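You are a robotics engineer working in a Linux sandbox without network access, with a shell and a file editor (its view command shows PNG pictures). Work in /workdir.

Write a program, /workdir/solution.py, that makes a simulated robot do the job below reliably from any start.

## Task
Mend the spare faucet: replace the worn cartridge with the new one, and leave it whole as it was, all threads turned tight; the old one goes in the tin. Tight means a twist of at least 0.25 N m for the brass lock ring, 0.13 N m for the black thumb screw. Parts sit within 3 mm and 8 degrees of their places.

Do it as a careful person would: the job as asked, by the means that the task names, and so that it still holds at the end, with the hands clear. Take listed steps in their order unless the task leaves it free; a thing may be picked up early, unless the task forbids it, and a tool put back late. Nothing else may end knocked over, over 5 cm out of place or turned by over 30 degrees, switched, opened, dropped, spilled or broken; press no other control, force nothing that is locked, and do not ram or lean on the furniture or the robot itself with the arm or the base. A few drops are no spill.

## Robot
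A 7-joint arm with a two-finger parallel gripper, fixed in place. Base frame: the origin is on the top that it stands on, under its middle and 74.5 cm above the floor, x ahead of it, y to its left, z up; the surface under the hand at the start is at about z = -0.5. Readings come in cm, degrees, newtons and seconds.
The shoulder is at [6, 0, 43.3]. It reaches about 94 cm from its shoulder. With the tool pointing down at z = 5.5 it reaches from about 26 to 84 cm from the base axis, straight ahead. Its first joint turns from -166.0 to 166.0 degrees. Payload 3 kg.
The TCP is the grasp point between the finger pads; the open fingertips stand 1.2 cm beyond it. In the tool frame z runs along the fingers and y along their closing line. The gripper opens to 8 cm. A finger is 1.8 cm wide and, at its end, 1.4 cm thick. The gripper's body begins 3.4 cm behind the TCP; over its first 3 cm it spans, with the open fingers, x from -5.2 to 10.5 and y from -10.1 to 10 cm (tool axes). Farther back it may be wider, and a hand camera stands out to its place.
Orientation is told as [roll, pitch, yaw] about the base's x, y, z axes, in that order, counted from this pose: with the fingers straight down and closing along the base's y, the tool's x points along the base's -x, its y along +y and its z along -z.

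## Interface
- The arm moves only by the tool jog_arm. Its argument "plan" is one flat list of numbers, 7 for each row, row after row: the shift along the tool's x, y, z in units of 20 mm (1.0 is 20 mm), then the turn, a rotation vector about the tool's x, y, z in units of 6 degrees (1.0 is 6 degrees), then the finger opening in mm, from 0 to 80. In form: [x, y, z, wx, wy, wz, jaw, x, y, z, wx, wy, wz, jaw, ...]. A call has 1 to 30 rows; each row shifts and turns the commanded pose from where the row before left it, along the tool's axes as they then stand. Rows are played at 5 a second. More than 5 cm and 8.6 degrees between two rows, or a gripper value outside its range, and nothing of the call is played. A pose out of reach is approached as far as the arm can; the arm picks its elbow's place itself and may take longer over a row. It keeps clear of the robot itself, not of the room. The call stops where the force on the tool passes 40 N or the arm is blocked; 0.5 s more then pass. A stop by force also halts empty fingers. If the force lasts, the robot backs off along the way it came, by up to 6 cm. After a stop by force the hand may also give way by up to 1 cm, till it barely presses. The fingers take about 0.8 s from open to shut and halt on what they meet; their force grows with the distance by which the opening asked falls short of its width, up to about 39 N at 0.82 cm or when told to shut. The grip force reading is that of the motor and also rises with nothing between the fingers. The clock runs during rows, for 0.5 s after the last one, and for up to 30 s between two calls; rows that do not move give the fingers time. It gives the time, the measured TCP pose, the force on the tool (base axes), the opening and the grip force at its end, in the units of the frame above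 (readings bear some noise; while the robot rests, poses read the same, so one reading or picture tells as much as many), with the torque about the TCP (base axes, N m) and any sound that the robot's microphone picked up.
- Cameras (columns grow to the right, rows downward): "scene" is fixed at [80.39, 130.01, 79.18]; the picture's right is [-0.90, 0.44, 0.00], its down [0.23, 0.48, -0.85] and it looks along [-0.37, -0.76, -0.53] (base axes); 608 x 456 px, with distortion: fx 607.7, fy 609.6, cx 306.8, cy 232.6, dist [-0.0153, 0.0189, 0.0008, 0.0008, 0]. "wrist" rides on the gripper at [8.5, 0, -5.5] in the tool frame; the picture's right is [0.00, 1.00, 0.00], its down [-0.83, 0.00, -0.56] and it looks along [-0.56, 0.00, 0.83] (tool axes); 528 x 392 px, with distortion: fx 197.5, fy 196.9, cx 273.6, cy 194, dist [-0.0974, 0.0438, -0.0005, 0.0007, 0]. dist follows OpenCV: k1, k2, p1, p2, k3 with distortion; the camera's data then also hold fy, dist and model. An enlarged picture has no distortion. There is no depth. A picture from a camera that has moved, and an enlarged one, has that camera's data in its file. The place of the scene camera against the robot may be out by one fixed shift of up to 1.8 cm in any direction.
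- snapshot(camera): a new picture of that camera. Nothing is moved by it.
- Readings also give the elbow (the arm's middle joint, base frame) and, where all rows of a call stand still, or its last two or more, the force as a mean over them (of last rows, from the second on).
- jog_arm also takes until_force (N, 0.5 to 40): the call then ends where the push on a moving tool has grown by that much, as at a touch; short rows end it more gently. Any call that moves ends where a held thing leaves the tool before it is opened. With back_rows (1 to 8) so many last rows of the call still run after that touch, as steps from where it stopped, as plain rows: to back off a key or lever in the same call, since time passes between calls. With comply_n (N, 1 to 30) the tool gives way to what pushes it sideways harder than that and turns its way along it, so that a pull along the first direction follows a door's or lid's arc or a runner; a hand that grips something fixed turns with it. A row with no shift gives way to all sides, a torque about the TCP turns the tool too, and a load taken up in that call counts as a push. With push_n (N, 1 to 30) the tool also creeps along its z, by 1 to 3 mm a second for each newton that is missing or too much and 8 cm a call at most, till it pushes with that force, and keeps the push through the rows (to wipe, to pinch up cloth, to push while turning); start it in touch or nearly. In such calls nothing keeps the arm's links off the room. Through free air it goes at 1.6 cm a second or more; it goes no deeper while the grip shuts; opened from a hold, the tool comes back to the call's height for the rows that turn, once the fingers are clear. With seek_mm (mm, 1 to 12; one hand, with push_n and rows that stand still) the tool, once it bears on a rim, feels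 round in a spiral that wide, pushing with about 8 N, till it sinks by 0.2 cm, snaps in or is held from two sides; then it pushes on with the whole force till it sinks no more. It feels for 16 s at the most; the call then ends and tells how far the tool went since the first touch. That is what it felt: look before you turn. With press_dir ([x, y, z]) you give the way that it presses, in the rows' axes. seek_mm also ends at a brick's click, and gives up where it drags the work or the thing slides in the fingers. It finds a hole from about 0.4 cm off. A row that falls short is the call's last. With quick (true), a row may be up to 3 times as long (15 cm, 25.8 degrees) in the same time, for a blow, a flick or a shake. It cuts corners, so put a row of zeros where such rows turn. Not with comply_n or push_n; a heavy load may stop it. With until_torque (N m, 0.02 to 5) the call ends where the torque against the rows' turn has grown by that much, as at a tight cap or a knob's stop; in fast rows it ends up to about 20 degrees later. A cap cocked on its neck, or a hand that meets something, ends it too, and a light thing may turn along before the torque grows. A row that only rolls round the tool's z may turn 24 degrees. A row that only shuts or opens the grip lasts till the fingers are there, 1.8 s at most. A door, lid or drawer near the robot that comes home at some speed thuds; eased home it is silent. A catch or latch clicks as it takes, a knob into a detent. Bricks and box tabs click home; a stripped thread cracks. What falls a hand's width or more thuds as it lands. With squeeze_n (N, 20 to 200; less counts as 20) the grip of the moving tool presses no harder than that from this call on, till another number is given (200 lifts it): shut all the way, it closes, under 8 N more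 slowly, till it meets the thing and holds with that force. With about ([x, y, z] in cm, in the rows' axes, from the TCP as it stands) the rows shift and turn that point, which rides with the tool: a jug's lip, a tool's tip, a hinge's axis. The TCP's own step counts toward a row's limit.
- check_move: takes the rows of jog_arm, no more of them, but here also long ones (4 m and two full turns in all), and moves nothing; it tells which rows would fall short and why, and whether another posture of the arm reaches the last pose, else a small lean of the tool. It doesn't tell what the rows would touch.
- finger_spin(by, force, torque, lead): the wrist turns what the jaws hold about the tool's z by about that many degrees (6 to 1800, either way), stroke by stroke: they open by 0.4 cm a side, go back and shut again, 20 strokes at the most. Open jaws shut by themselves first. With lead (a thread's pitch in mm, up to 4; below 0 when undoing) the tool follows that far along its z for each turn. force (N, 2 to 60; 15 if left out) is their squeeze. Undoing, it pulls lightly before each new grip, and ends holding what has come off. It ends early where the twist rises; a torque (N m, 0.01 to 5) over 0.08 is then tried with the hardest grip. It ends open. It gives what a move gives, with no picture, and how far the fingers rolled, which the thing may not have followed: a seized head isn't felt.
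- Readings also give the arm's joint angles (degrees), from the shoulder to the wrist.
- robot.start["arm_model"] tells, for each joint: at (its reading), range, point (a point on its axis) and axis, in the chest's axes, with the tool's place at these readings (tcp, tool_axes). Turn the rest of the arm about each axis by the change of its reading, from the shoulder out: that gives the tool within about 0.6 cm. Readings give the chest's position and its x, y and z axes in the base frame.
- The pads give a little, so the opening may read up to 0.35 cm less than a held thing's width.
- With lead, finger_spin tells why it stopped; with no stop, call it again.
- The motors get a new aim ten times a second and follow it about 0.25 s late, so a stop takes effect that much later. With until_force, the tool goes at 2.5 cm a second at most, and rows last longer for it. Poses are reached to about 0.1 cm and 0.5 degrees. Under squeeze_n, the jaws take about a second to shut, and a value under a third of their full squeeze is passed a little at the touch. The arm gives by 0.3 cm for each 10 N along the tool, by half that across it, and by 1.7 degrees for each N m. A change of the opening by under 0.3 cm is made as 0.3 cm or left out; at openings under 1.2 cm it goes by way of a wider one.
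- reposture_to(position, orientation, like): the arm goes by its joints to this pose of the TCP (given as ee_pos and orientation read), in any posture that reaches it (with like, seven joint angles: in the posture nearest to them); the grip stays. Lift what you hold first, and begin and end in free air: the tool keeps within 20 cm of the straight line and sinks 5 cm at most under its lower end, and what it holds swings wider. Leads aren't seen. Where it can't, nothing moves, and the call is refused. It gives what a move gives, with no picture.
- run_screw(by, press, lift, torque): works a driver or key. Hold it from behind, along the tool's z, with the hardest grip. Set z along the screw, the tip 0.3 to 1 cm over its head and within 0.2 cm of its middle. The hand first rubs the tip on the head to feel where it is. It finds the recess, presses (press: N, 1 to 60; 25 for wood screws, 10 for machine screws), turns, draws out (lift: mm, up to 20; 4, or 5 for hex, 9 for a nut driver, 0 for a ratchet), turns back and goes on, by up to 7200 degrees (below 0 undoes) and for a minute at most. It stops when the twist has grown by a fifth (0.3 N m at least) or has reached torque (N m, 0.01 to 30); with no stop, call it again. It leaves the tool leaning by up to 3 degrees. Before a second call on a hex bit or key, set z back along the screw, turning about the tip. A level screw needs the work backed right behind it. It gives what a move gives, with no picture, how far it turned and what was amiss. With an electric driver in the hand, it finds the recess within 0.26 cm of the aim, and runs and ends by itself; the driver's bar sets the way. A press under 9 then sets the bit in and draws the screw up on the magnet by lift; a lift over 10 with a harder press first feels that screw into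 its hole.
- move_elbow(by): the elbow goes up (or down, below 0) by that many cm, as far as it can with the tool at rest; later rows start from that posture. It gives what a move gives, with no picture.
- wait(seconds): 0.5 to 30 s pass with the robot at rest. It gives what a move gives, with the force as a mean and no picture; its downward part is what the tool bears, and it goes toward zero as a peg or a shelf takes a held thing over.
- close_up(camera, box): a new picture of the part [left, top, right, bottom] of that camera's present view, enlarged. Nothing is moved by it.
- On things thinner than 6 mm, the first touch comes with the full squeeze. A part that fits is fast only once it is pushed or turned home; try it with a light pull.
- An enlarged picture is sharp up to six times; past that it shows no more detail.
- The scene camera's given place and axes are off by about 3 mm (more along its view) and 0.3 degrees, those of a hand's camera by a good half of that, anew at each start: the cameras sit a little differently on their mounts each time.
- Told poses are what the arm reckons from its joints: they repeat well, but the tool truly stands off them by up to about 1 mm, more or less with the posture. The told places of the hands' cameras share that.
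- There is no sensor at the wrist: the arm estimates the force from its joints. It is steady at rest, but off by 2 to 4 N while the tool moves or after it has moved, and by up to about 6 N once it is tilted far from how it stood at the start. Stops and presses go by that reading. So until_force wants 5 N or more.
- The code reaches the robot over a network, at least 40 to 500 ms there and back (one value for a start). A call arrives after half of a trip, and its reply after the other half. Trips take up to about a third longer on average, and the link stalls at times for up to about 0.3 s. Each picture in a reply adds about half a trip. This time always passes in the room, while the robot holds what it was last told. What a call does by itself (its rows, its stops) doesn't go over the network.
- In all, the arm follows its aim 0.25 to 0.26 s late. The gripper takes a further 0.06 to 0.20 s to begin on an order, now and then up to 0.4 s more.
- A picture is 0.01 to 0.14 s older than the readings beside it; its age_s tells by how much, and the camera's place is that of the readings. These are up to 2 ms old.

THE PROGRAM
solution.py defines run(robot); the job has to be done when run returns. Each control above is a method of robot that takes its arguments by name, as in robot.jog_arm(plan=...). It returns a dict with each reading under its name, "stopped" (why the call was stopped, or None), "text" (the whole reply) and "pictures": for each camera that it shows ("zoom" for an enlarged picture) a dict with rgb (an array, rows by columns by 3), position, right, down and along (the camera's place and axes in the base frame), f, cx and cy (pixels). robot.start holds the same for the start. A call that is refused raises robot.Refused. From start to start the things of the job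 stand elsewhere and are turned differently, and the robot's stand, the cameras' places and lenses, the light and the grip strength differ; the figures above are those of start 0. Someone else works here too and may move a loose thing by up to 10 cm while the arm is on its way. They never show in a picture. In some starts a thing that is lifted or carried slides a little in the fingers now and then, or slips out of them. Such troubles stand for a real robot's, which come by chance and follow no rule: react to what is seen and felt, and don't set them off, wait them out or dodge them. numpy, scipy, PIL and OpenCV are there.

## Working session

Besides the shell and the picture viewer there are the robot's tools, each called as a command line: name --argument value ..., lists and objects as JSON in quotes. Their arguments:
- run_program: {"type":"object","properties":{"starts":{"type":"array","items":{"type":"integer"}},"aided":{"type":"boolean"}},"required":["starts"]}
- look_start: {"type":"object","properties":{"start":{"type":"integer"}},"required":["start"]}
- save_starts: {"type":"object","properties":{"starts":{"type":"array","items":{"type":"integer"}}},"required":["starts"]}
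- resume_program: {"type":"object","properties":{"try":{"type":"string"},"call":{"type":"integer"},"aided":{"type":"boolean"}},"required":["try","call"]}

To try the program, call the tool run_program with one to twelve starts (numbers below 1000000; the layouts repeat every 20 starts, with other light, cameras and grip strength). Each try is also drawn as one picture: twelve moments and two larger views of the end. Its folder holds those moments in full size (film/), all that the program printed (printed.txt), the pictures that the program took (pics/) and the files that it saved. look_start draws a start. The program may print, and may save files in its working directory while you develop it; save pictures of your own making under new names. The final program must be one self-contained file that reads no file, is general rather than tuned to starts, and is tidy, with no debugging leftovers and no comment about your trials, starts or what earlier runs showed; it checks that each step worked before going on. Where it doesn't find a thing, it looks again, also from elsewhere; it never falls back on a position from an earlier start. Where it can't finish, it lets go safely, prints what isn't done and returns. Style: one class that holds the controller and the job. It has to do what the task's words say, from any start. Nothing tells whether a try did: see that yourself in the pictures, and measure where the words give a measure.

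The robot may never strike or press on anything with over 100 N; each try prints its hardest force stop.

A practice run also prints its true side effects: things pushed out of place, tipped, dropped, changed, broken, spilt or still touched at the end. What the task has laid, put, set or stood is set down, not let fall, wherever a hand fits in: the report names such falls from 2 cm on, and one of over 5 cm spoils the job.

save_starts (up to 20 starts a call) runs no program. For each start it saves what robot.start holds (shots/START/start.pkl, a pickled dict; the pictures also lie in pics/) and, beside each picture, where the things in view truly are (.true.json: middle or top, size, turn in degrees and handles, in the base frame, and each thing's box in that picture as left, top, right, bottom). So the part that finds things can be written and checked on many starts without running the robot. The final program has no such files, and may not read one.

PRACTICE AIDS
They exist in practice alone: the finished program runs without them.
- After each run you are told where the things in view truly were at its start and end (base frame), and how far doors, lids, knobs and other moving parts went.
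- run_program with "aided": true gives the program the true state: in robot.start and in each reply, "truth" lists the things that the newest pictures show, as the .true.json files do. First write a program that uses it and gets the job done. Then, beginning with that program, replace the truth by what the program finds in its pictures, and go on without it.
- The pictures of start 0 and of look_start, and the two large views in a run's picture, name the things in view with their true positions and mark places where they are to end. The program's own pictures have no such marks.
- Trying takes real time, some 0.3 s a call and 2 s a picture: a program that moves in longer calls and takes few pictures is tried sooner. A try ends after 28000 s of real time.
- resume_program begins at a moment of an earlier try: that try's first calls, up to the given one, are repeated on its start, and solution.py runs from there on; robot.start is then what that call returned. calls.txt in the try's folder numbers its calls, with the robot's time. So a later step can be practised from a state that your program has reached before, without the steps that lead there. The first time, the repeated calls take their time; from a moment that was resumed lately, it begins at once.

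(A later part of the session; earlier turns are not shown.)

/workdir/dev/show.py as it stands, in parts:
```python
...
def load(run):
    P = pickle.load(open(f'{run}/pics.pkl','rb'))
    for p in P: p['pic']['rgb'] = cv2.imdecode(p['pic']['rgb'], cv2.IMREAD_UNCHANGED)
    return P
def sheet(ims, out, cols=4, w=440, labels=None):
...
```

```bash
cd /workdir && for r in 019_start9 020_start13 020_start2 020_start3 020_start6 020_start8; do echo == $r; grep "grip lever" runs/$r/printed.txt | head -1; grep -E "tighten|twist" runs/$r/printed.txt | tail -7; done; ls runs/01[0-6]*/; for r in runs/01[0-6]*; do echo == $r; head -c 900 $r/printed.txt | cut -c1-300; done
```

```text
== 019_start9
168 grip lever 3.48 34.7 [0.7, 0.0, 1.3] err [0.01 0.01 0.08]
653 tighten 4 [-0.01, 0.0, -0.04] -0.02 [12.6, 14.9] -171.0 -170.0
671 tighten 5 [-0.18, 0.02, -0.02] -0.06 [12.6, 14.9] -19.0 -171.0
690 tighten 6 [-0.19, -0.08, -0.08] -0.12 [12.5, 14.9] 133.0 -171.0
708 tighten 7 [0.05, -0.09, -0.04] -0.03 [12.5, 14.8] -76.0 -171.0
726 tighten 8 [-0.16, 0.09, 0.15] 0.03 [12.5, 14.8] -127.0 -171.0
744 tighten 9 [0.18, -0.04, -0.12] 0.01 [12.5, 14.8] -128.0 -171.0
763 tighten 10 [0.05, 0.12, 0.16] 0.11 [12.5, 14.8] -130.0 -171.0
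== 020_start13
140 grip lever 3.56 42.0 [-0.9, 1.7, 0.3] err [-0.02  0.03  0.02]
635    twist 0.0 0.0 -0.01 0.01
651 tighten 5 [0.08, 0.03, 0.01] 0.04 [12.8, 15.2] 4.0 -145.0
654    twist 0.01 0.0 0.08 -0.07
670 tighten 6 [-0.01, -0.02, 0.03] 0.0 [12.8, 15.1] 155.0 -145.0
673    twist 0.03 0.04 0.1 -0.07
694 tighten 7 [0.03, 0.22, 0.2, 0.11, 0.32, 0.33, 0.15, 0.27] 0.2 [12.7, 15.1] 53.0 -145.0
698    twist 0.18 0.07 0.02 0.16
== 020_start2
151 grip lever 3.45 45.8 [0.4, 1.2, 0.5] err [ 0.   -0.   -0.04]
632    twist 0.04 0.08 0.05 -0.01
647 tighten 5 [0.21, 0.02, 0.09] 0.11 [12.5, 14.9] 4.0 -143.0
649    twist 0.09 0.08 0.01 0.08
663 tighten 6 [0.04, 0.05, -0.09] 0.0 [12.5, 14.8] 156.0 -143.0
665    twist -0.09 -0.12 0.25 -0.34
684 tighten 7 [0.25, 0.35, 0.29, 0.24, 0.23, 0.29, 0.22, 0.22] 0.26 [12.5, 14.8] -25.0 -143.0
688    twist 0.15 0.17 0.02 0.13
== 020_start3
136 grip lever 3.54 43.8 [0.1, -1.6, 2.3] err [ 0.04  0.04 -0.07]
627    twist -0.02 -0.02 -0.05 0.03
641 tighten 5 [0.13, 0.0, 0.07] 0.07 [12.6, 15.0] -120.0 -144.0
644    twist 0.07 0.08 0.06 0.01
663 tighten 6 [0.15, 0.22, 0.1, 0.06, 0.14, -0.03, 0.13, 0.12] 0.11 [12.6, 15.0] 16.0 -144.0
665    twist 0.12 0.13 0.12 0.0
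684 tighten 7 [0.58, 0.59, 0.38, 0.36, 0.59, 0.48, 0.42, 0.49] 0.49 [12.6, 15.0] -52.0 -144.0
688    twist 0.25 0.24 0.11 0.14
== 020_start6
138 grip lever 3.45 47.3 [0.4, -1.4, 1.5] err [ 0.02  0.05 -0.02]
628    twist -0.01 0.0 -0.02 0.01
642 tighten 5 [-0.04, -0.15, 0.12] -0.02 [12.0, 14.3] 95.0 -130.0
645    twist 0.12 0.13 0.12 0.0
660 tighten 6 [-0.12, -0.05, 0.07] -0.03 [12.0, 14.3] -114.0 -130.0
662    twist 0.07 0.06 0.07 0.0
681 tighten 7 [0.11, 0.15, 0.21, 0.16, 0.24, 0.3, 0.13, 0.28] 0.2 [11.9, 14.2] 39.0 -130.0
683    twist 0.28 0.16 -0.07 0.35
== 020_start8
126 grip lever 3.71 42.3 [-0.6, 0.2, 1.9] err [-0.01 -0.    0.02]
569    twist -0.01 -0.02 -0.02 0.01
583 tighten 5 [0.07, 0.13, 0.01] 0.07 [13.5, 16.0] -73.0 -140.0
585    twist 0.01 0.0 0.09 -0.08
604 tighten 6 [0.09, 0.24, 0.21, 0.13, 0.15, 0.03, -0.05, 0.05] 0.11 [13.5, 16.0] -133.0 -140.0
606    twist 0.05 0.04 -0.09 0.14
625 tighten 7 [0.17, 0.19, 0.26, 0.19, 0.31, 0.21, 0.14, 0.11] 0.2 [13.5, 16.0] -140.0 -140.0
628    twist 0.11 0.07 -0.05 0.16
runs/010_start1/:
calls.txt
film
film.png
pics
printed.txt
solution.py

runs/011_start1/:
calls.txt
film
film.png
pics
printed.txt
solution.py

runs/012_start1/:
calls.txt
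film
film.png
pics
printed.txt
solution.py

runs/013_start1/:
calls.txt
film
film.png
pics
printed.txt
solution.py

runs/014_start1/:
calls.txt
film
film.png
pics
printed.txt
solution.py

runs/015_start1/:
calls.txt
film
film.png
pics
printed.txt
solution.py

runs/016_start1/:
calls.txt
film
film.png
pics
printed.txt
solution.py
== runs/010_start1
348 move [24.3 46.5 16. ] | p [24.23, 46.47, 16.09] o [0.2, 0.4, -61.2] F [0.0, 1.0, -2.4] M [-0.04, 0.13, -0.17] w 4.47 42.8 
354 move [24.3 46.5 17. ] | p [24.23, 46.51, 17.21] o [0.1, -0.1, 79.6] F [0.5, 0.1, -1.7] M [-0.09, 0.0, -0.21] w 4.47 42.5 
[42.1, 22.4, 23.7, 136.3, -21.3, 24.5, 4.2]
356 move [ 7.86 40.53 17.  ] | p [7.73, 40.43, 17.18] o [0.0, -0.2, 79.4] F [0.3, 0.4, 0.0] M [-0.05, 0.14, -0.08] w 4.47 42.6 
362 move [ 7.86 40.53  4.  ] | p [7.81, 40.46, 4.13] o [-0.1, -0.2, 79.3] F [0.3, -0.3, -0.9] M [0.06, 0.02, 0.15] w 4.47 42.8 
367 move [ 7.86 40.53  1.  ] | p [7.81, 40.46, 1.37] o [-0.1, -0.2, 79.4] F [0.9, -0.7, 0.6] M [-0.01, 0.13, 0.27] w 4.47 42.5 {'stopped': 'stopped in row 15: the force on the tool changed by as much as was asked; the commanded po'}
368 grip 60 | p [7.81, 40.46, 1.37] o [-0.1, -0.2, 79.4] F [1.1, -0.3, 0.4] M [-0.02, 0.19, 0.29] w 5.97 0.1 
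369 
== runs/011_start1
382 move [24.31 46.48 12.88] | p [24.31, 46.48, 12.78] o [0.1, 0.1, 79.0] F [-1.6, 0.0, -1.5] M [0.03, 0.22, 0.11] w 0.93 43.9 
   TRUE worn cartridge [24.3, 46.5, 9.7] [3.3, 3.3, 7.1] -101.0 1 [6.1, 13.3]
   TRUE spare faucet [21.2, 47.1, 4.9] [11.6, 16.8, 10.0] -101.0 0 [-0.1, 9.9]
383 move [24.31 46.48 12.98] | p [24.31, 46.47, 12.78] o [0.1, 0.0, 79.0] F [1.0, 1.4, -5.5] M [0.07, 0.22, 0.18] w 0.93 43.8 
   TRUE worn cartridge [24.3, 46.5, 9.7] [3.3, 3.3, 7.1] -101.0 1 [6.1, 13.3]
   TRUE spare faucet [21.2, 47.1, 4.9] [11.6, 16.8, 10.0] -101.0 0 [-0.1, 9.9]
385 move [24.31 46.48 13.08] | p [24.32, 46.48, 12.81] o [0.1, 0.2, 79.0] F [-1.3, 0.5, -7.5] M [-0.04, 0.32, 0.16] w 0.93 43.9 
   TRUE worn cartridge [24.3, 46.5, 9.7] [3.3, 3.3, 7.1] -101.0 1 [6.2, 13.3]
   TRUE spare faucet [21.2, 47.1, 4.9] [11.6, 16.8, 10.0] -101.0 0 [-0.1, 9.9]
386 move [24.31 46.48 13.18] | p [24.34, 46.4
== runs/012_start1
444 move [21.2 30.7 20. ] | p [21.25, 30.63, 19.88] o [-0.3, -0.4, 58.2] F [-0.3, -0.7, -0.8] M [0.01, 0.09, -0.19] w 2.95 0.1 
446 move [21.2 30.7 10. ] | p [21.28, 30.76, 9.84] o [0.1, 0.0, 57.8] F [0.4, 0.4, 1.3] M [0.1, -0.09, 0.15] w 2.95 0.0 
448 move [21.2 30.7  6.6] | p [21.34, 30.75, 6.5] o [0.1, -0.1, 57.8] F [0.0, 0.9, 1.2] M [-0.05, 0.01, 0.04] w 2.95 0.0 
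450 grip 0 | p [21.25, 30.77, 6.57] o [0.1, -0.1, 57.8] F [-0.6, 1.2, 4.2] M [0.11, 0.02, -0.07] w 0.93 44.2 
452 move [21.2 30.7 20. ] | p [21.22, 30.74, 19.88] o [0.0, -0.1, 57.9] F [-0.3, -0.7, -1.3] M [-0.01, 0.0, -0.12] w 0.93 43.9 
455 move [24.3 46.5 19. ] | p [24.3, 46.52, 18.87] o [-0.4, -0.3, 78.8] F [0.6, -0.3, -0.8] M [0.06, -0.1, 0.14] w 0.93 43.9 
   TRUE new cartridge [24.3, 46.4, 15.8] [3.3, 3.3, 7.1] -11.0 0 [12.2, 19.3]
457 move [24.3 46.5 17. ] | p [24.36, 46.5, 16.88] o [-0.4, -0.3, 78.7] F [-0.4, 0.0, 0
== runs/013_start1
516 spin {'by': 360, 'lead': 1.5, 'force': 20, 'torque': 0.35} | p [24.26, 46.48, 10.98] o [0.1, 0.3, 9.0] F [-0.6, -0.1, -0.2] M [0.02, -0.1, 0.11] w 6.8 0.0 {'fingers rolled': 360.0, 'strokes': 3}
   J [69.2, 30.1, -0.4, 134.4, 1.9, 15.5, 58.0]
   TRUE brass lock ring [24.3, 46.5, 10.2] [4.5, 4.5, 1.7] -85.0 0 [9.3, 11.0]
   TRUE spare faucet [21.3, 47.1, 4.9] [11.6, 16.8, 10.0] -101.0 0 [-0.1, 9.9]
 force: [-0.62, -0.14, -0.14]
moment: [0.02, -0.1, 0.11]
width: 6.8
grip_force: 0.0
joint angles: [69.2, 30.1, -0.4, 134.4, 1.9, 15.5, 58.0]
elbow: [14.21, 21.5, 66.49]
chest position: [0.0, -0.0, 43.31]
chest axes: [[1.0, 0.0, 0.0], [0.0, 1.0, 0.0], [0.0, 0.0, 1.0]]
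fingers rolled: 360.0
strokes: 3
547 spin {'by': 360, 'lead': 1.5, 'force': 20, 'torque': 0.35} | p [24.29, 46.52, 10.81] o [0.4, 0.1, 9.1] F [-0.1, -0.7, -0.2] M [-0.04, 0.08, 0.1] w 6.8 0.0 {'fingers rolled': 360.0, 'strokes'
== runs/014_start1
609 grip 0 | p [24.33, 46.44, 10.74] o [0.0, -0.8, 121.0] F [-0.4, -1.2, 3.3] M [-0.43, 0.63, 0.18] w 4.47 44.3 
120.9 0.14 [-0.1, -0.5, 0.0] ring -171.0 faucet -101.0 None
120.5 0.13 [-0.1, 0.0, 0.0] ring -171.0 faucet -101.0 None
120.0 0.36 [0.5, 0.2, 0.0] ring -171.0 faucet -101.0 None
119.4 0.43 [0.9, 0.0, 1.2] ring -171.0 faucet -101.0 None
118.6 0.47 [0.5, -0.7, 2.6] ring -171.0 faucet -101.0 None
117.8 0.36 [0.5, 0.1, 0.1] ring -171.0 faucet -101.0 None
116.9 0.38 [0.3, -0.4, 2.7] ring -172.0 faucet -101.0 None
116.1 0.01 [0.5, 0.9, 0.3] ring -172.0 faucet -101.0 None
115.4 0.27 [0.7, 0.1, 0.9] ring -172.0 faucet -101.0 None
114.9 0.3 [0.0, 0.0, 0.4] ring -172.0 faucet -101.0 None
114.0 0.18 [0.7, 0.2, 1.0] ring -172.0 faucet -101.0 None
113.2 0.15 [0.1, -0.3, 2.4] ring -172.0 faucet -101.0 None
112.5 -0.21 [0.6, 1.1, 0.6] ring -172.0 faucet -101.0 None
112.0 0.29 [0.3, -0.2, 1.9]
== runs/015_start1
617 grip 0 | p [29.35, 61.94, 1.71] o [0.1, -0.2, 79.2] F [-0.1, -0.1, 2.2] M [-0.05, 0.0, 0.35] w 5.12 44.0 
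629 move [24.32 46.5  10.  ] | p [24.32, 46.53, 10.72] o [0.1, -0.2, 79.2] F [-0.5, 0.3, 1.4] M [0.04, -0.01, 0.07] w 5.12 43.7 {'stopped': 'stopped in row 27: the force on the tool changed by as much as was asked; the commanded po'}
   TRUE chrome dome [24.4, 46.5, 10.3] [5.2, 5.2, 2.8] -101.0 0 [8.9, 11.7]
631 move [24.32 46.53 10.62] | p [24.34, 46.56, 10.72] o [0.1, -0.2, 79.2] F [-0.5, 0.3, 3.4] M [0.03, 0.0, 0.07] w 5.12 43.8 
   TRUE chrome dome [24.4, 46.5, 10.3] [5.2, 5.2, 2.8] -101.0 0 [8.9, 11.7]
632 move [24.32 46.53 10.52] | p [24.34, 46.58, 10.71] o [0.1, -0.3, 79.2] F [-0.9, -0.4, 6.2] M [0.02, 0.01, 0.06] w 5.12 44.4 
   TRUE chrome dome [24.4, 46.5, 10.3] [5.2, 5.2, 2.8] -101.0 0 [8.9, 11.7]
633 move [24.32 46.53 10.42] | p [24.34, 46.57, 10.71] o [0.1, -0.3, 79.
== runs/016_start1
809 grip 0 | p [24.33, 46.48, 15.12] o [0.7, -0.8, 108.9] F [-0.1, 0.0, 0.3] M [0.11, -0.27, 0.04] w 1.98 44.4 
back
110.8 -0.1 w 1.98 scr -9.0 lev -102.0 fau -101.0 
112.9 0.0 w 1.98 scr -8.0 lev -102.0 fau -101.0 
114.6 -0.18 w 1.98 scr -6.0 lev -102.0 fau -101.0 
116.6 -0.11 w 1.98 scr -4.0 lev -102.0 fau -101.0 
118.9 0.0 w 1.98 scr -2.0 lev -101.0 fau -101.0 
121.0 -0.05 w 1.98 scr 0.0 lev -101.0 fau -101.0 
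122.9 0.01 w 1.98 scr 1.0 lev -101.0 fau -101.0 
124.8 -0.12 w 1.98 scr 3.0 lev -101.0 fau -101.0 
126.8 -0.03 w 1.98 scr 5.0 lev -101.0 fau -101.0 
129.0 -0.01 w 1.98 scr 7.0 lev -101.0 fau -101.0 
130.7 -0.12 w 1.98 scr 9.0 lev -101.0 fau -101.0 
133.0 0.01 w 1.98 scr 11.0 lev -101.0 fau -101.0 
134.9 0.04 w 1.98 scr 13.0 lev -101.0 fau -101.0 
136.7 0.14 w 1.98 scr 15.0 lev -101.0 fau -101.0 
fwd
135.3 0.02 w 1.98 scr 14.0 lev -101.0 fau -101.0 
133.1 -0.04 w 1.98 scr 11.0 le
```

```bash
cd /workdir && sed -n 18,90p runs/016_start1/printed.txt | cut -c1-200; python3 - <<'E'
import pickle, numpy as np, cv2, sys
sys.path.insert(0,'dev')
from show import *
ims=[];ms=[]
for i in range(40):
    rgb=np.float32(pickle.load(open(f'shots/{i}/start.pkl','rb'))['pictures']['wrist']['rgb'])/255
    hand=rgb[-15:].mean((0,1)); hand/=hand.mean()
    med=np.median(rgb/(rgb.mean(-1,keepdims=True)+1e-3),axis=(0,1))
    b=cv2.GaussianBlur(rgb/hand,(0,0),.9); h,s,v=cv2.split(cv2.cvtColor(b,cv2.COLOR_RGB2HSV))
    g=(h>85)&(h<185)&(s>.13)&(v>.06); r=((h>340)|(h<22))&(s>.4)
    if i<20: print(i,hand.round(2),med.round(2),np.percentile(h[g],[1,50,99]).round(),np.percentile(s[g],[1,50,99]).round(2))
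    o=np.uint8(np.clip(b,0,1)*255); o[g]=(0,255,0); o[r]=(255,0,0); ims.append(o)
sheet(ims,'m1.png',8,240,list(range(40)))
E
```

```text
135.3 0.02 w 1.98 scr 14.0 lev -101.0 fau -101.0 
133.1 -0.04 w 1.98 scr 11.0 lev -101.0 fau -101.0 
131.0 0.01 w 1.98 scr 9.0 lev -101.0 fau -101.0 
128.9 0.07 w 1.98 scr 7.0 lev -101.0 fau -101.0 
127.3 -0.03 w 1.98 scr 6.0 lev -101.0 fau -101.0 
125.4 0.11 w 1.98 scr 4.0 lev -101.0 fau -101.0 
123.3 0.15 w 1.98 scr 2.0 lev -101.0 fau -101.0 
121.4 0.05 w 1.98 scr 0.0 lev -101.0 fau -101.0 
119.4 0.12 w 1.98 scr -2.0 lev -102.0 fau -101.0 
117.4 0.18 w 1.98 scr -4.0 lev -102.0 fau -101.0 
115.5 0.3 w 1.98 scr -6.0 lev -102.0 fau -101.0 
113.5 0.2 w 1.98 scr -8.0 lev -102.0 fau -101.0 
111.5 0.24 w 1.98 scr -10.0 lev -102.0 fau -101.0 
109.6 0.17 w 1.98 scr -12.0 lev -102.0 fau -101.0 
107.7 0.27 w 1.98 scr -13.0 lev -102.0 fau -101.0 
105.4 0.36 w 1.98 scr -15.0 lev -102.0 fau -101.0 
103.6 0.22 w 1.98 scr -17.0 lev -102.0 fau -101.0 
101.6 0.46 w 1.98 scr -19.0 lev -102.0 fau -101.0 
99.8 0.24 w 1.98 scr -20.0 lev -102.0 fau -101.0 
97.6 0.23 w 1.98 scr -22.0 lev -102.0 fau -101.0 
95.9 0.34 w 1.98 scr -23.0 lev -102.0 fau -101.0 
93.8 0.34 w 1.95 scr -24.0 lev -102.0 fau -101.0 
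91.5 0.25 w 1.95 scr -25.0 lev -102.0 fau -101.0 
89.7 0.28 w 1.98 scr -26.0 lev -102.0 fau -101.0 
87.6 0.36 w 1.98 scr -26.0 lev -102.0 fau -101.0 
85.8 0.37 w 1.98 scr -27.0 lev -102.0 fau -101.0 
83.7 0.17 w 1.98 scr -27.0 lev -102.0 fau -101.0 
81.7 0.17 w 1.98 scr -27.0 lev -102.0 fau -101.0 
79.4 0.25 w 1.95 scr -28.0 lev -102.0 fau -101.0 
77.5 0.21 w 2.0 scr -28.0 lev -102.0 fau -101.0 
72.5 0.26 w 1.98 scr -28.0 lev -102.0 fau -102.0 
67.5 0.22 w 2.0 scr -29.0 lev -102.0 fau -102.0 
62.7 0.35 w 1.98 scr -29.0 lev -102.0 fau -102.0 
57.4 0.15 w 1.98 scr -30.0 lev -102.0 fau -102.0 
52.4 0.2 w 1.98 scr -30.0 lev -102.0 fau -102.0 
47.6 0.31 w 1.98 scr -30.0 lev -102.0 fau -102.0 
42.7 0.35 w 2.0 scr -31.0 lev -102.0 fau -102.0 
37.6 0.25 w 1.98 scr -32.0 lev -102.0 fau -102.0 
32.4 0.07 w 1.98 scr -32.0 lev -102.0 fau -102.0 
27.1 0.06 w 2.0 scr -32.0 lev -102.0 fau -102.0 
22.6 0.24 w 1.98 scr -33.0 lev -102.0 fau -102.0 
17.6 0.26 w 1.95 scr -33.0 lev -102.0 fau -102.0 
12.5 0.34 w 1.98 scr -34.0 lev -102.0 fau -102.0 
7.4 0.26 w 1.98 scr -34.0 lev -102.0 fau -102.0 
2.5 0.24 w 1.98 scr -34.0 lev -102.0 fau -102.0 
-2.3 0.37 w 1.98 scr -35.0 lev -102.0 fau -102.0 
0 [1.02 0.97 1.01] [1.03 0.97 0.98] [100. 135. 144.] [0.14 0.24 0.36]
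1 [1.04 0.95 1.01] [1.07 0.97 0.95] [ 95. 133. 140.] [0.14 0.2  0.32]
2 [1.05 0.98 0.97] [1.06 0.99 0.95] [102. 144. 166.] [0.13 0.17 0.28]
3 [1.05 1.   0.94] [1.06 1.01 0.93] [116. 139. 145.] [0.13 0.17 0.28]
4 [1.07 0.96 0.97] [1.08 0.97 0.95] [114. 139. 146.] [0.14 0.19 0.31]
5 [0.99 1.   1.01] [0.99 1.   0.98] [128. 145. 155.] [0.14 0.22 0.47]
6 [0.98 0.95 1.07] [0.99 0.96 1.04] [121. 149. 167.] [0.13 0.18 0.29]
7 [1.06 0.96 0.98] [1.07 0.97 0.96] [115. 145. 153.] [0.14 0.22 0.34]
8 [1.08 1.02 0.9 ] [1.09 1.02 0.88] [ 99. 141. 146.] [0.13 0.16 0.28]
9 [1.07 1.01 0.92] [1.09 1.01 0.9 ] [105. 146. 165.] [0.13 0.17 0.31]
10 [0.99 0.98 1.03] [1.01 0.99 0.97] [ 91. 121. 148.] [0.13 0.19 0.36]
11 [1.12 0.97 0.91] [1.12 0.98 0.9 ] [ 96. 139. 155.] [0.14 0.23 0.43]
12 [1.04 1.06 0.91] [1.06 1.06 0.87] [ 93. 128. 142.] [0.13 0.2  0.38]
13 [1. 1. 1.] [1.01 1.   0.98] [126. 146. 159.] [0.14 0.2  0.31]
14 [1.08 1.06 0.86] [1.07 1.07 0.85] [113. 150. 168.] [0.14 0.21 0.31]
15 [1.09 0.97 0.94] [1.09 0.98 0.92] [101. 144. 157.] [0.14 0.25 0.46]
16 [0.94 0.97 1.09] [0.96 0.98 1.05] [120. 140. 158.] [0.13 0.2  0.35]
17 [1.02 1.03 0.95] [1.03 1.03 0.92] [109. 144. 155.] [0.13 0.19 0.29]
18 [1.08 0.97 0.95] [1.09 0.98 0.93] [104. 141. 153.] [0.14 0.2  0.33]
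19 [1.07 1.   0.93] [1.08 1.   0.9 ] [ 98. 132. 143.] [0.13 0.17 0.28]
```

View /workdir/m1.png

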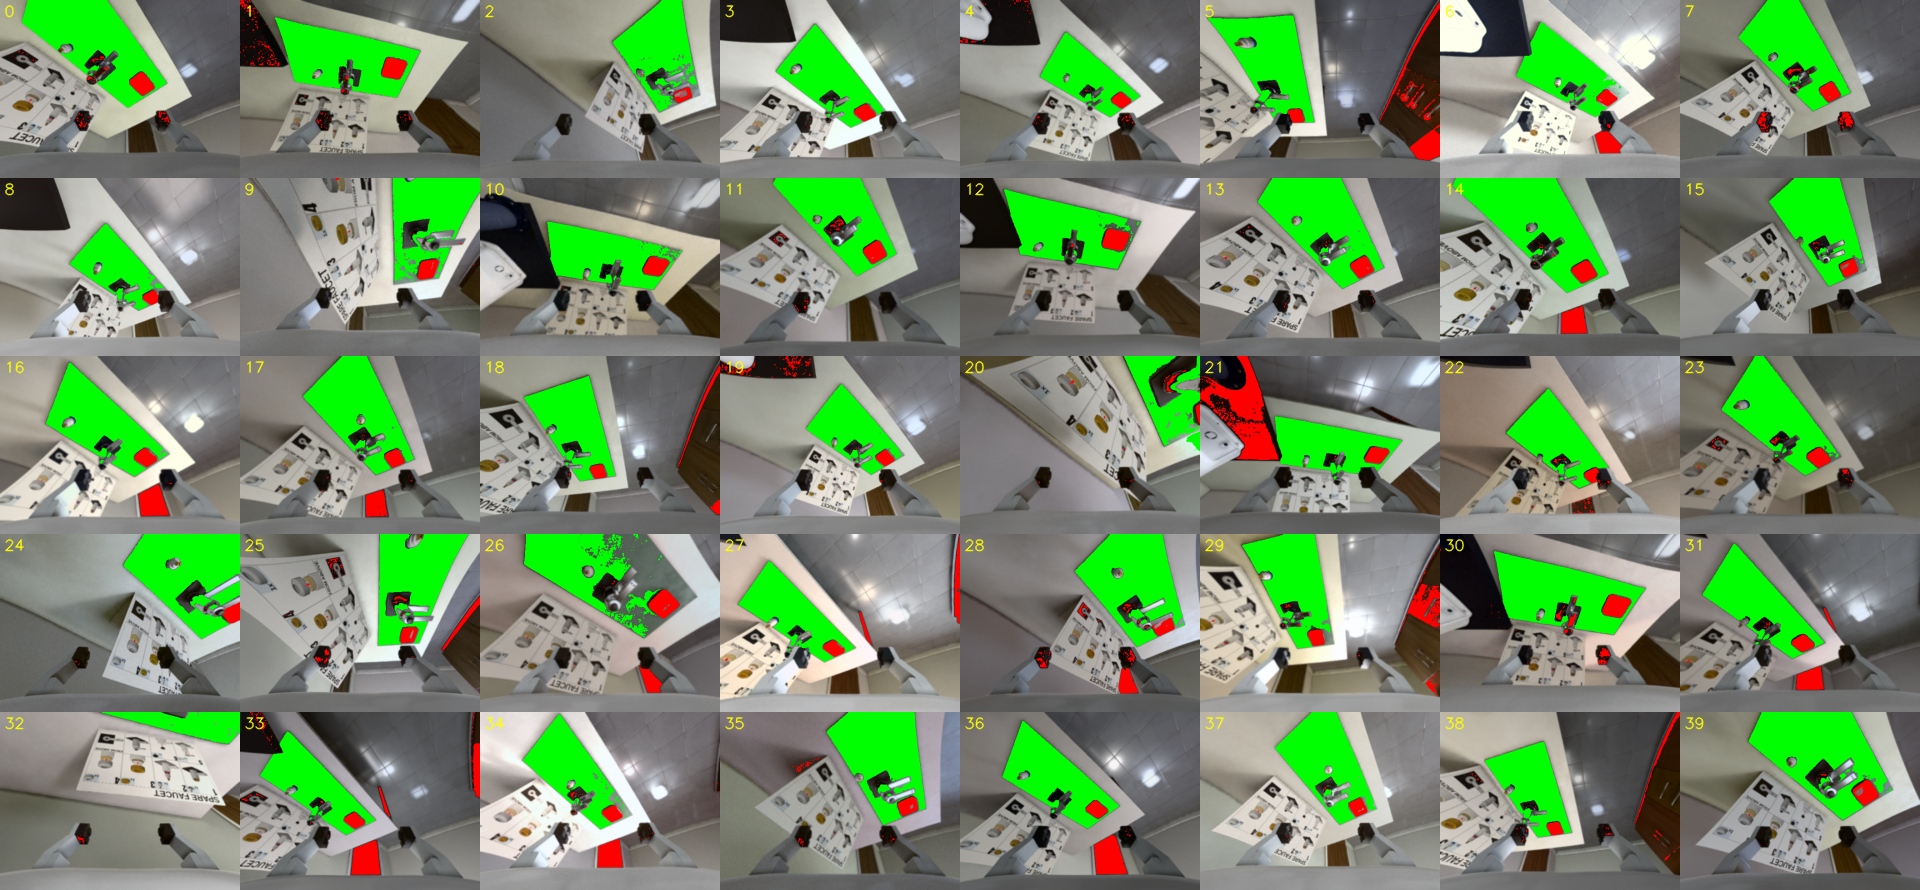

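save_starts --starts '[40,41,42,43,44,45,46,47,48,49,50,51,52,53,54,55,56,57,58,59]'

```text
shots/40: start.pkl, pics/000_scene.true.json, pics/000_wrist.true.json
shots/41: start.pkl, pics/000_scene.true.json, pics/000_wrist.true.json
shots/42: start.pkl, pics/000_scene.true.json, pics/000_wrist.true.json
shots/43: start.pkl, pics/000_scene.true.json, pics/000_wrist.true.json
shots/44: start.pkl, pics/000_scene.true.json, pics/000_wrist.true.json
shots/45: start.pkl, pics/000_scene.true.json, pics/000_wrist.true.json
shots/46: start.pkl, pics/000_scene.true.json, pics/000_wrist.true.json
shots/47: start.pkl, pics/000_scene.true.json, pics/000_wrist.true.json
shots/48: start.pkl, pics/000_scene.true.json, pics/000_wrist.true.json
shots/49: start.pkl, pics/000_scene.true.json, pics/000_wrist.true.json
shots/50: start.pkl, pics/000_scene.true.json, pics/000_wrist.true.json
shots/51: start.pkl, pics/000_scene.true.json, pics/000_wrist.true.json
shots/52: start.pkl, pics/000_scene.true.json, pics/000_wrist.true.json
shots/53: start.pkl, pics/000_scene.true.json, pics/000_wrist.true.json
shots/54: start.pkl, pics/000_scene.true.json, pics/000_wrist.true.json
shots/55: start.pkl, pics/000_scene.true.json, pics/000_wrist.true.json
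shots/56: start.pkl, pics/000_scene.true.json, pics/000_wrist.true.json
shots/57: start.pkl, pics/000_scene.true.json, pics/000_wrist.true.json
shots/58: start.pkl, pics/000_scene.true.json, pics/000_wrist.true.json
shots/59: start.pkl, pics/000_scene.true.json, pics/000_wrist.true.json
```

```bash
cd /workdir && python3 - <<'E'
import pickle, numpy as np, cv2, sys, json, glob
sys.path.insert(0,'dev')
from show import *
ims=[]
for i in range(60):
    S=pickle.load(open(f'shots/{i}/start.pkl','rb'))
    T={t['name']:t for f in glob.glob(f'shots/{i}/pics/*.true.json') for t in json.load(open(f))['things']}
    g=lambda n:(T[n]['centre'],T[n]['yaw']) if n in T else None
    if i>=20 or i in(0,1,2): print(i,S['ee_pos'],S['orientation'],[round(a) for a in S['joint angles']],g('chrome dome'),g('new cartridge'),T.get('new cartridge',{}).get('tilt'),g('tin')[0][:2], T['tap leaflet']['foot_top_z'][1] if 'tap leaflet' in T else '')
    rgb=np.float32(S['pictures']['wrist']['rgb'])/255
    hand=rgb[-15:].mean((0,1)); hand/=hand.mean()
    b=cv2.GaussianBlur(rgb/hand,(0,0),.9); b=np.minimum(b,1/hand.max()); h,s,v=cv2.split(cv2.cvtColor(b,cv2.COLOR_RGB2HSV))
    g=(h>95)&(h<185)&(s>.08)&(v>.06); r=((h>335)|(h<22))&(s>.3)&(s*v>.08)
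    o=np.uint8(np.clip(b,0,1)*255); o[g]=(0,255,0); o[r]=(255,0,0); ims.append(o)
sheet(ims,'m1.png',10,196,list(range(60)))
E
```

```text
0 [32.68, 42.07, 35.5] [-0.1, 0.0, -0.1] [57, -3, 0, 134, 0, 49, 58] ([39.1, 31.0, 10.9], -138.0) ([30.3, 18.6, 4.0], -57.0) 0 [48.4, 51.5] 
1 [10.85, 54.6, 37.37] [0.0, 0.0, 0.0] [85, 4, 0, 123, 0, 54, 85] ([24.3, 46.5, 10.2], -101.0) ([21.2, 30.7, 3.5], -32.0) 0 [19.2, 69.1] Traceback (most recent call last):
  File "<stdin>", line 9, in <module>
TypeError: 'NoneType' object is not subscriptable
```

View /workdir/m1.png

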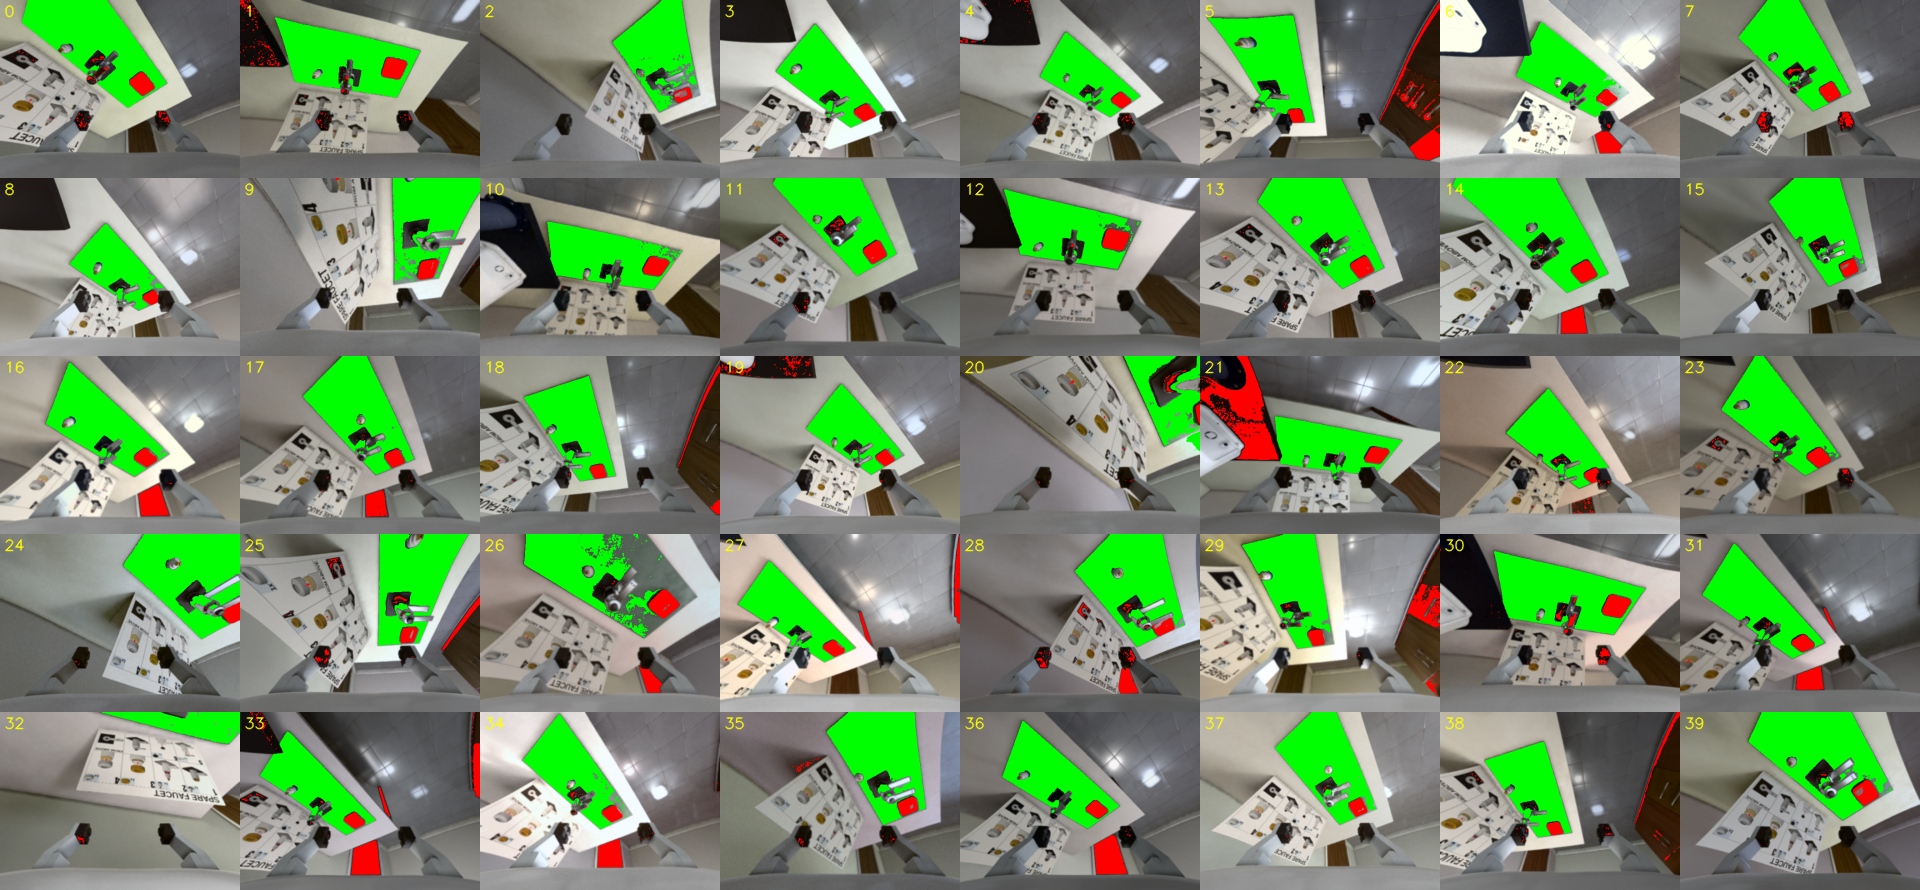

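```bash
cd /workdir && python3 - <<'E'
import pickle, numpy as np, cv2, sys, json, glob
sys.path.insert(0,'dev')
from show import *
ims=[]
for i in range(60):
    S=pickle.load(open(f'shots/{i}/start.pkl','rb'))
    T={t['name']:t for f in glob.glob(f'shots/{i}/pics/*.true.json') for t in json.load(open(f))['things']}
    g=lambda n:(T[n]['centre'][:2],T[n]['yaw']) if n in T else None
    if i>=20 and i%20 in (0,1,2,4,9,12) or i in(0,1,2) or S['ee_pos'][2]<32 or max(map(abs,S['orientation']))>1: print(i,S['ee_pos'],S['orientation'],g('chrome dome'),g('new cartridge'),T.get('new cartridge',{}).get('tilt'),T['tap leaflet']['foot_top_z'][1] if 'tap leaflet' in T else '', [n for n in T if 'tin' in n or 'tray' in n or 'dish' in n])
    rgb=np.float32(S['pictures']['wrist']['rgb'])/255
    hand=rgb[-15:].mean((0,1)); hand/=hand.mean()
    b=cv2.GaussianBlur(rgb/hand,(0,0),.9); b=np.minimum(b,1/hand.max()); h,s,v=cv2.split(cv2.cvtColor(b,cv2.COLOR_RGB2HSV))
    g=(h>95)&(h<185)&(s>.08)&(v>.06); r=((h>335)|(h<22))&(s>.3)&(s*v>.08)
    o=np.uint8(np.clip(b,0,1)*255); o[g]=(0,255,0); o[r]=(255,0,0); ims.append(o)
sheet(ims,'m1.png',10,196,list(range(60)))
E
```

```text
0 [32.68, 42.07, 35.5] [-0.1, 0.0, -0.1] ([39.1, 31.0], -138.0) ([30.3, 18.6], -57.0) 0  ['tin']
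1 [10.85, 54.6, 37.37] [0.0, 0.0, 0.0] ([24.3, 46.5], -101.0) ([21.2, 30.7], -32.0) 0  ['tin']
2 [41.13, -1.14, 40.42] [0.0, 0.0, 0.0] ([56.6, 29.2], -141.0) ([51.4, 17.1], 82.0) 0 26.7 []
20 [48.53, 0.25, 32.73] [0.0, 0.0, 0.0] ([39.1, 31.0], -138.0) ([30.3, 18.6], -57.0) 0 27.3 []
21 [-4.5, 40.79, 31.68] [0.0, 0.0, 0.0] ([24.3, 46.5], -101.0) ([21.2, 30.7], -32.0) 0  []
22 [27.35, 30.21, 31.78] [0.0, 0.0, 0.0] ([56.6, 29.2], -141.0) ([51.4, 17.2], 82.0) 0  []
24 [40.87, 13.73, 32.54] [0.0, 0.0, 0.1] ([44.8, 43.1], -128.0) ([32.4, 30.0], -84.0) 0 28.0 []
26 [36.57, 35.78, 30.15] [0.0, 0.0, 0.1] ([38.0, 38.4], -125.0) ([30.3, 30.7], 91.0) 0 24.6 ['tin']
29 [33.51, 22.34, 37.55] [0.0, 0.0, 0.1] ([46.8, 5.5], -169.0) ([28.6, -1.7], 163.0) 0  []
32 [41.08, 25.79, 39.1] [0.0, 0.0, 0.0] ([19.4, 43.6], -101.0) ([17.0, 26.5], -163.0) 0 25.4 []
39 [46.85, 30.67, 31.87] [0.0, 0.0, 0.0] ([51.5, 38.4], -133.0) ([44.5, 25.9], 103.0) 0 25.6 ['tin']
40 [24.13, 39.33, 34.11] [0.0, 0.0, 0.1] ([39.1, 31.0], -138.0) ([30.3, 18.6], -57.0) 0  ['tin']
41 [0.98, 40.62, 40.9] [0.1, 0.1, 0.0] ([24.3, 46.5], -101.0) ([21.2, 30.7], -32.0) 0  []
42 [50.28, -4.63, 30.83] [0.0, 0.0, 0.0] ([56.6, 29.2], -141.0) ([51.4, 17.1], 82.0) 0 26.7 []
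44 [28.25, 34.36, 37.03] [0.0, 0.0, 0.0] ([44.8, 43.1], -128.0) ([32.4, 30.0], -84.0) 0  []
48 [48.04, 6.85, 31.9] [0.0, 0.0, 0.0] ([50.4, 38.0], -139.0) ([33.9, 27.0], 116.0) 0 26.1 []
49 [38.84, -23.04, 33.66] [0.0, 0.0, 0.0] ([46.8, 5.5], -169.0) ([28.6, -1.7], 163.0) 0 26.3 []
52 [8.86, 50.11, 32.89] [0.0, 0.0, 0.0] ([19.4, 43.6], -101.0) ([17.0, 26.5], -163.0) 0 25.4 ['tin']
59 [47.74, 8.79, 30.76] [0.0, 0.0, 0.0] ([51.5, 38.4], -133.0) ([44.5, 25.9], 103.0) 0 25.6 []
```

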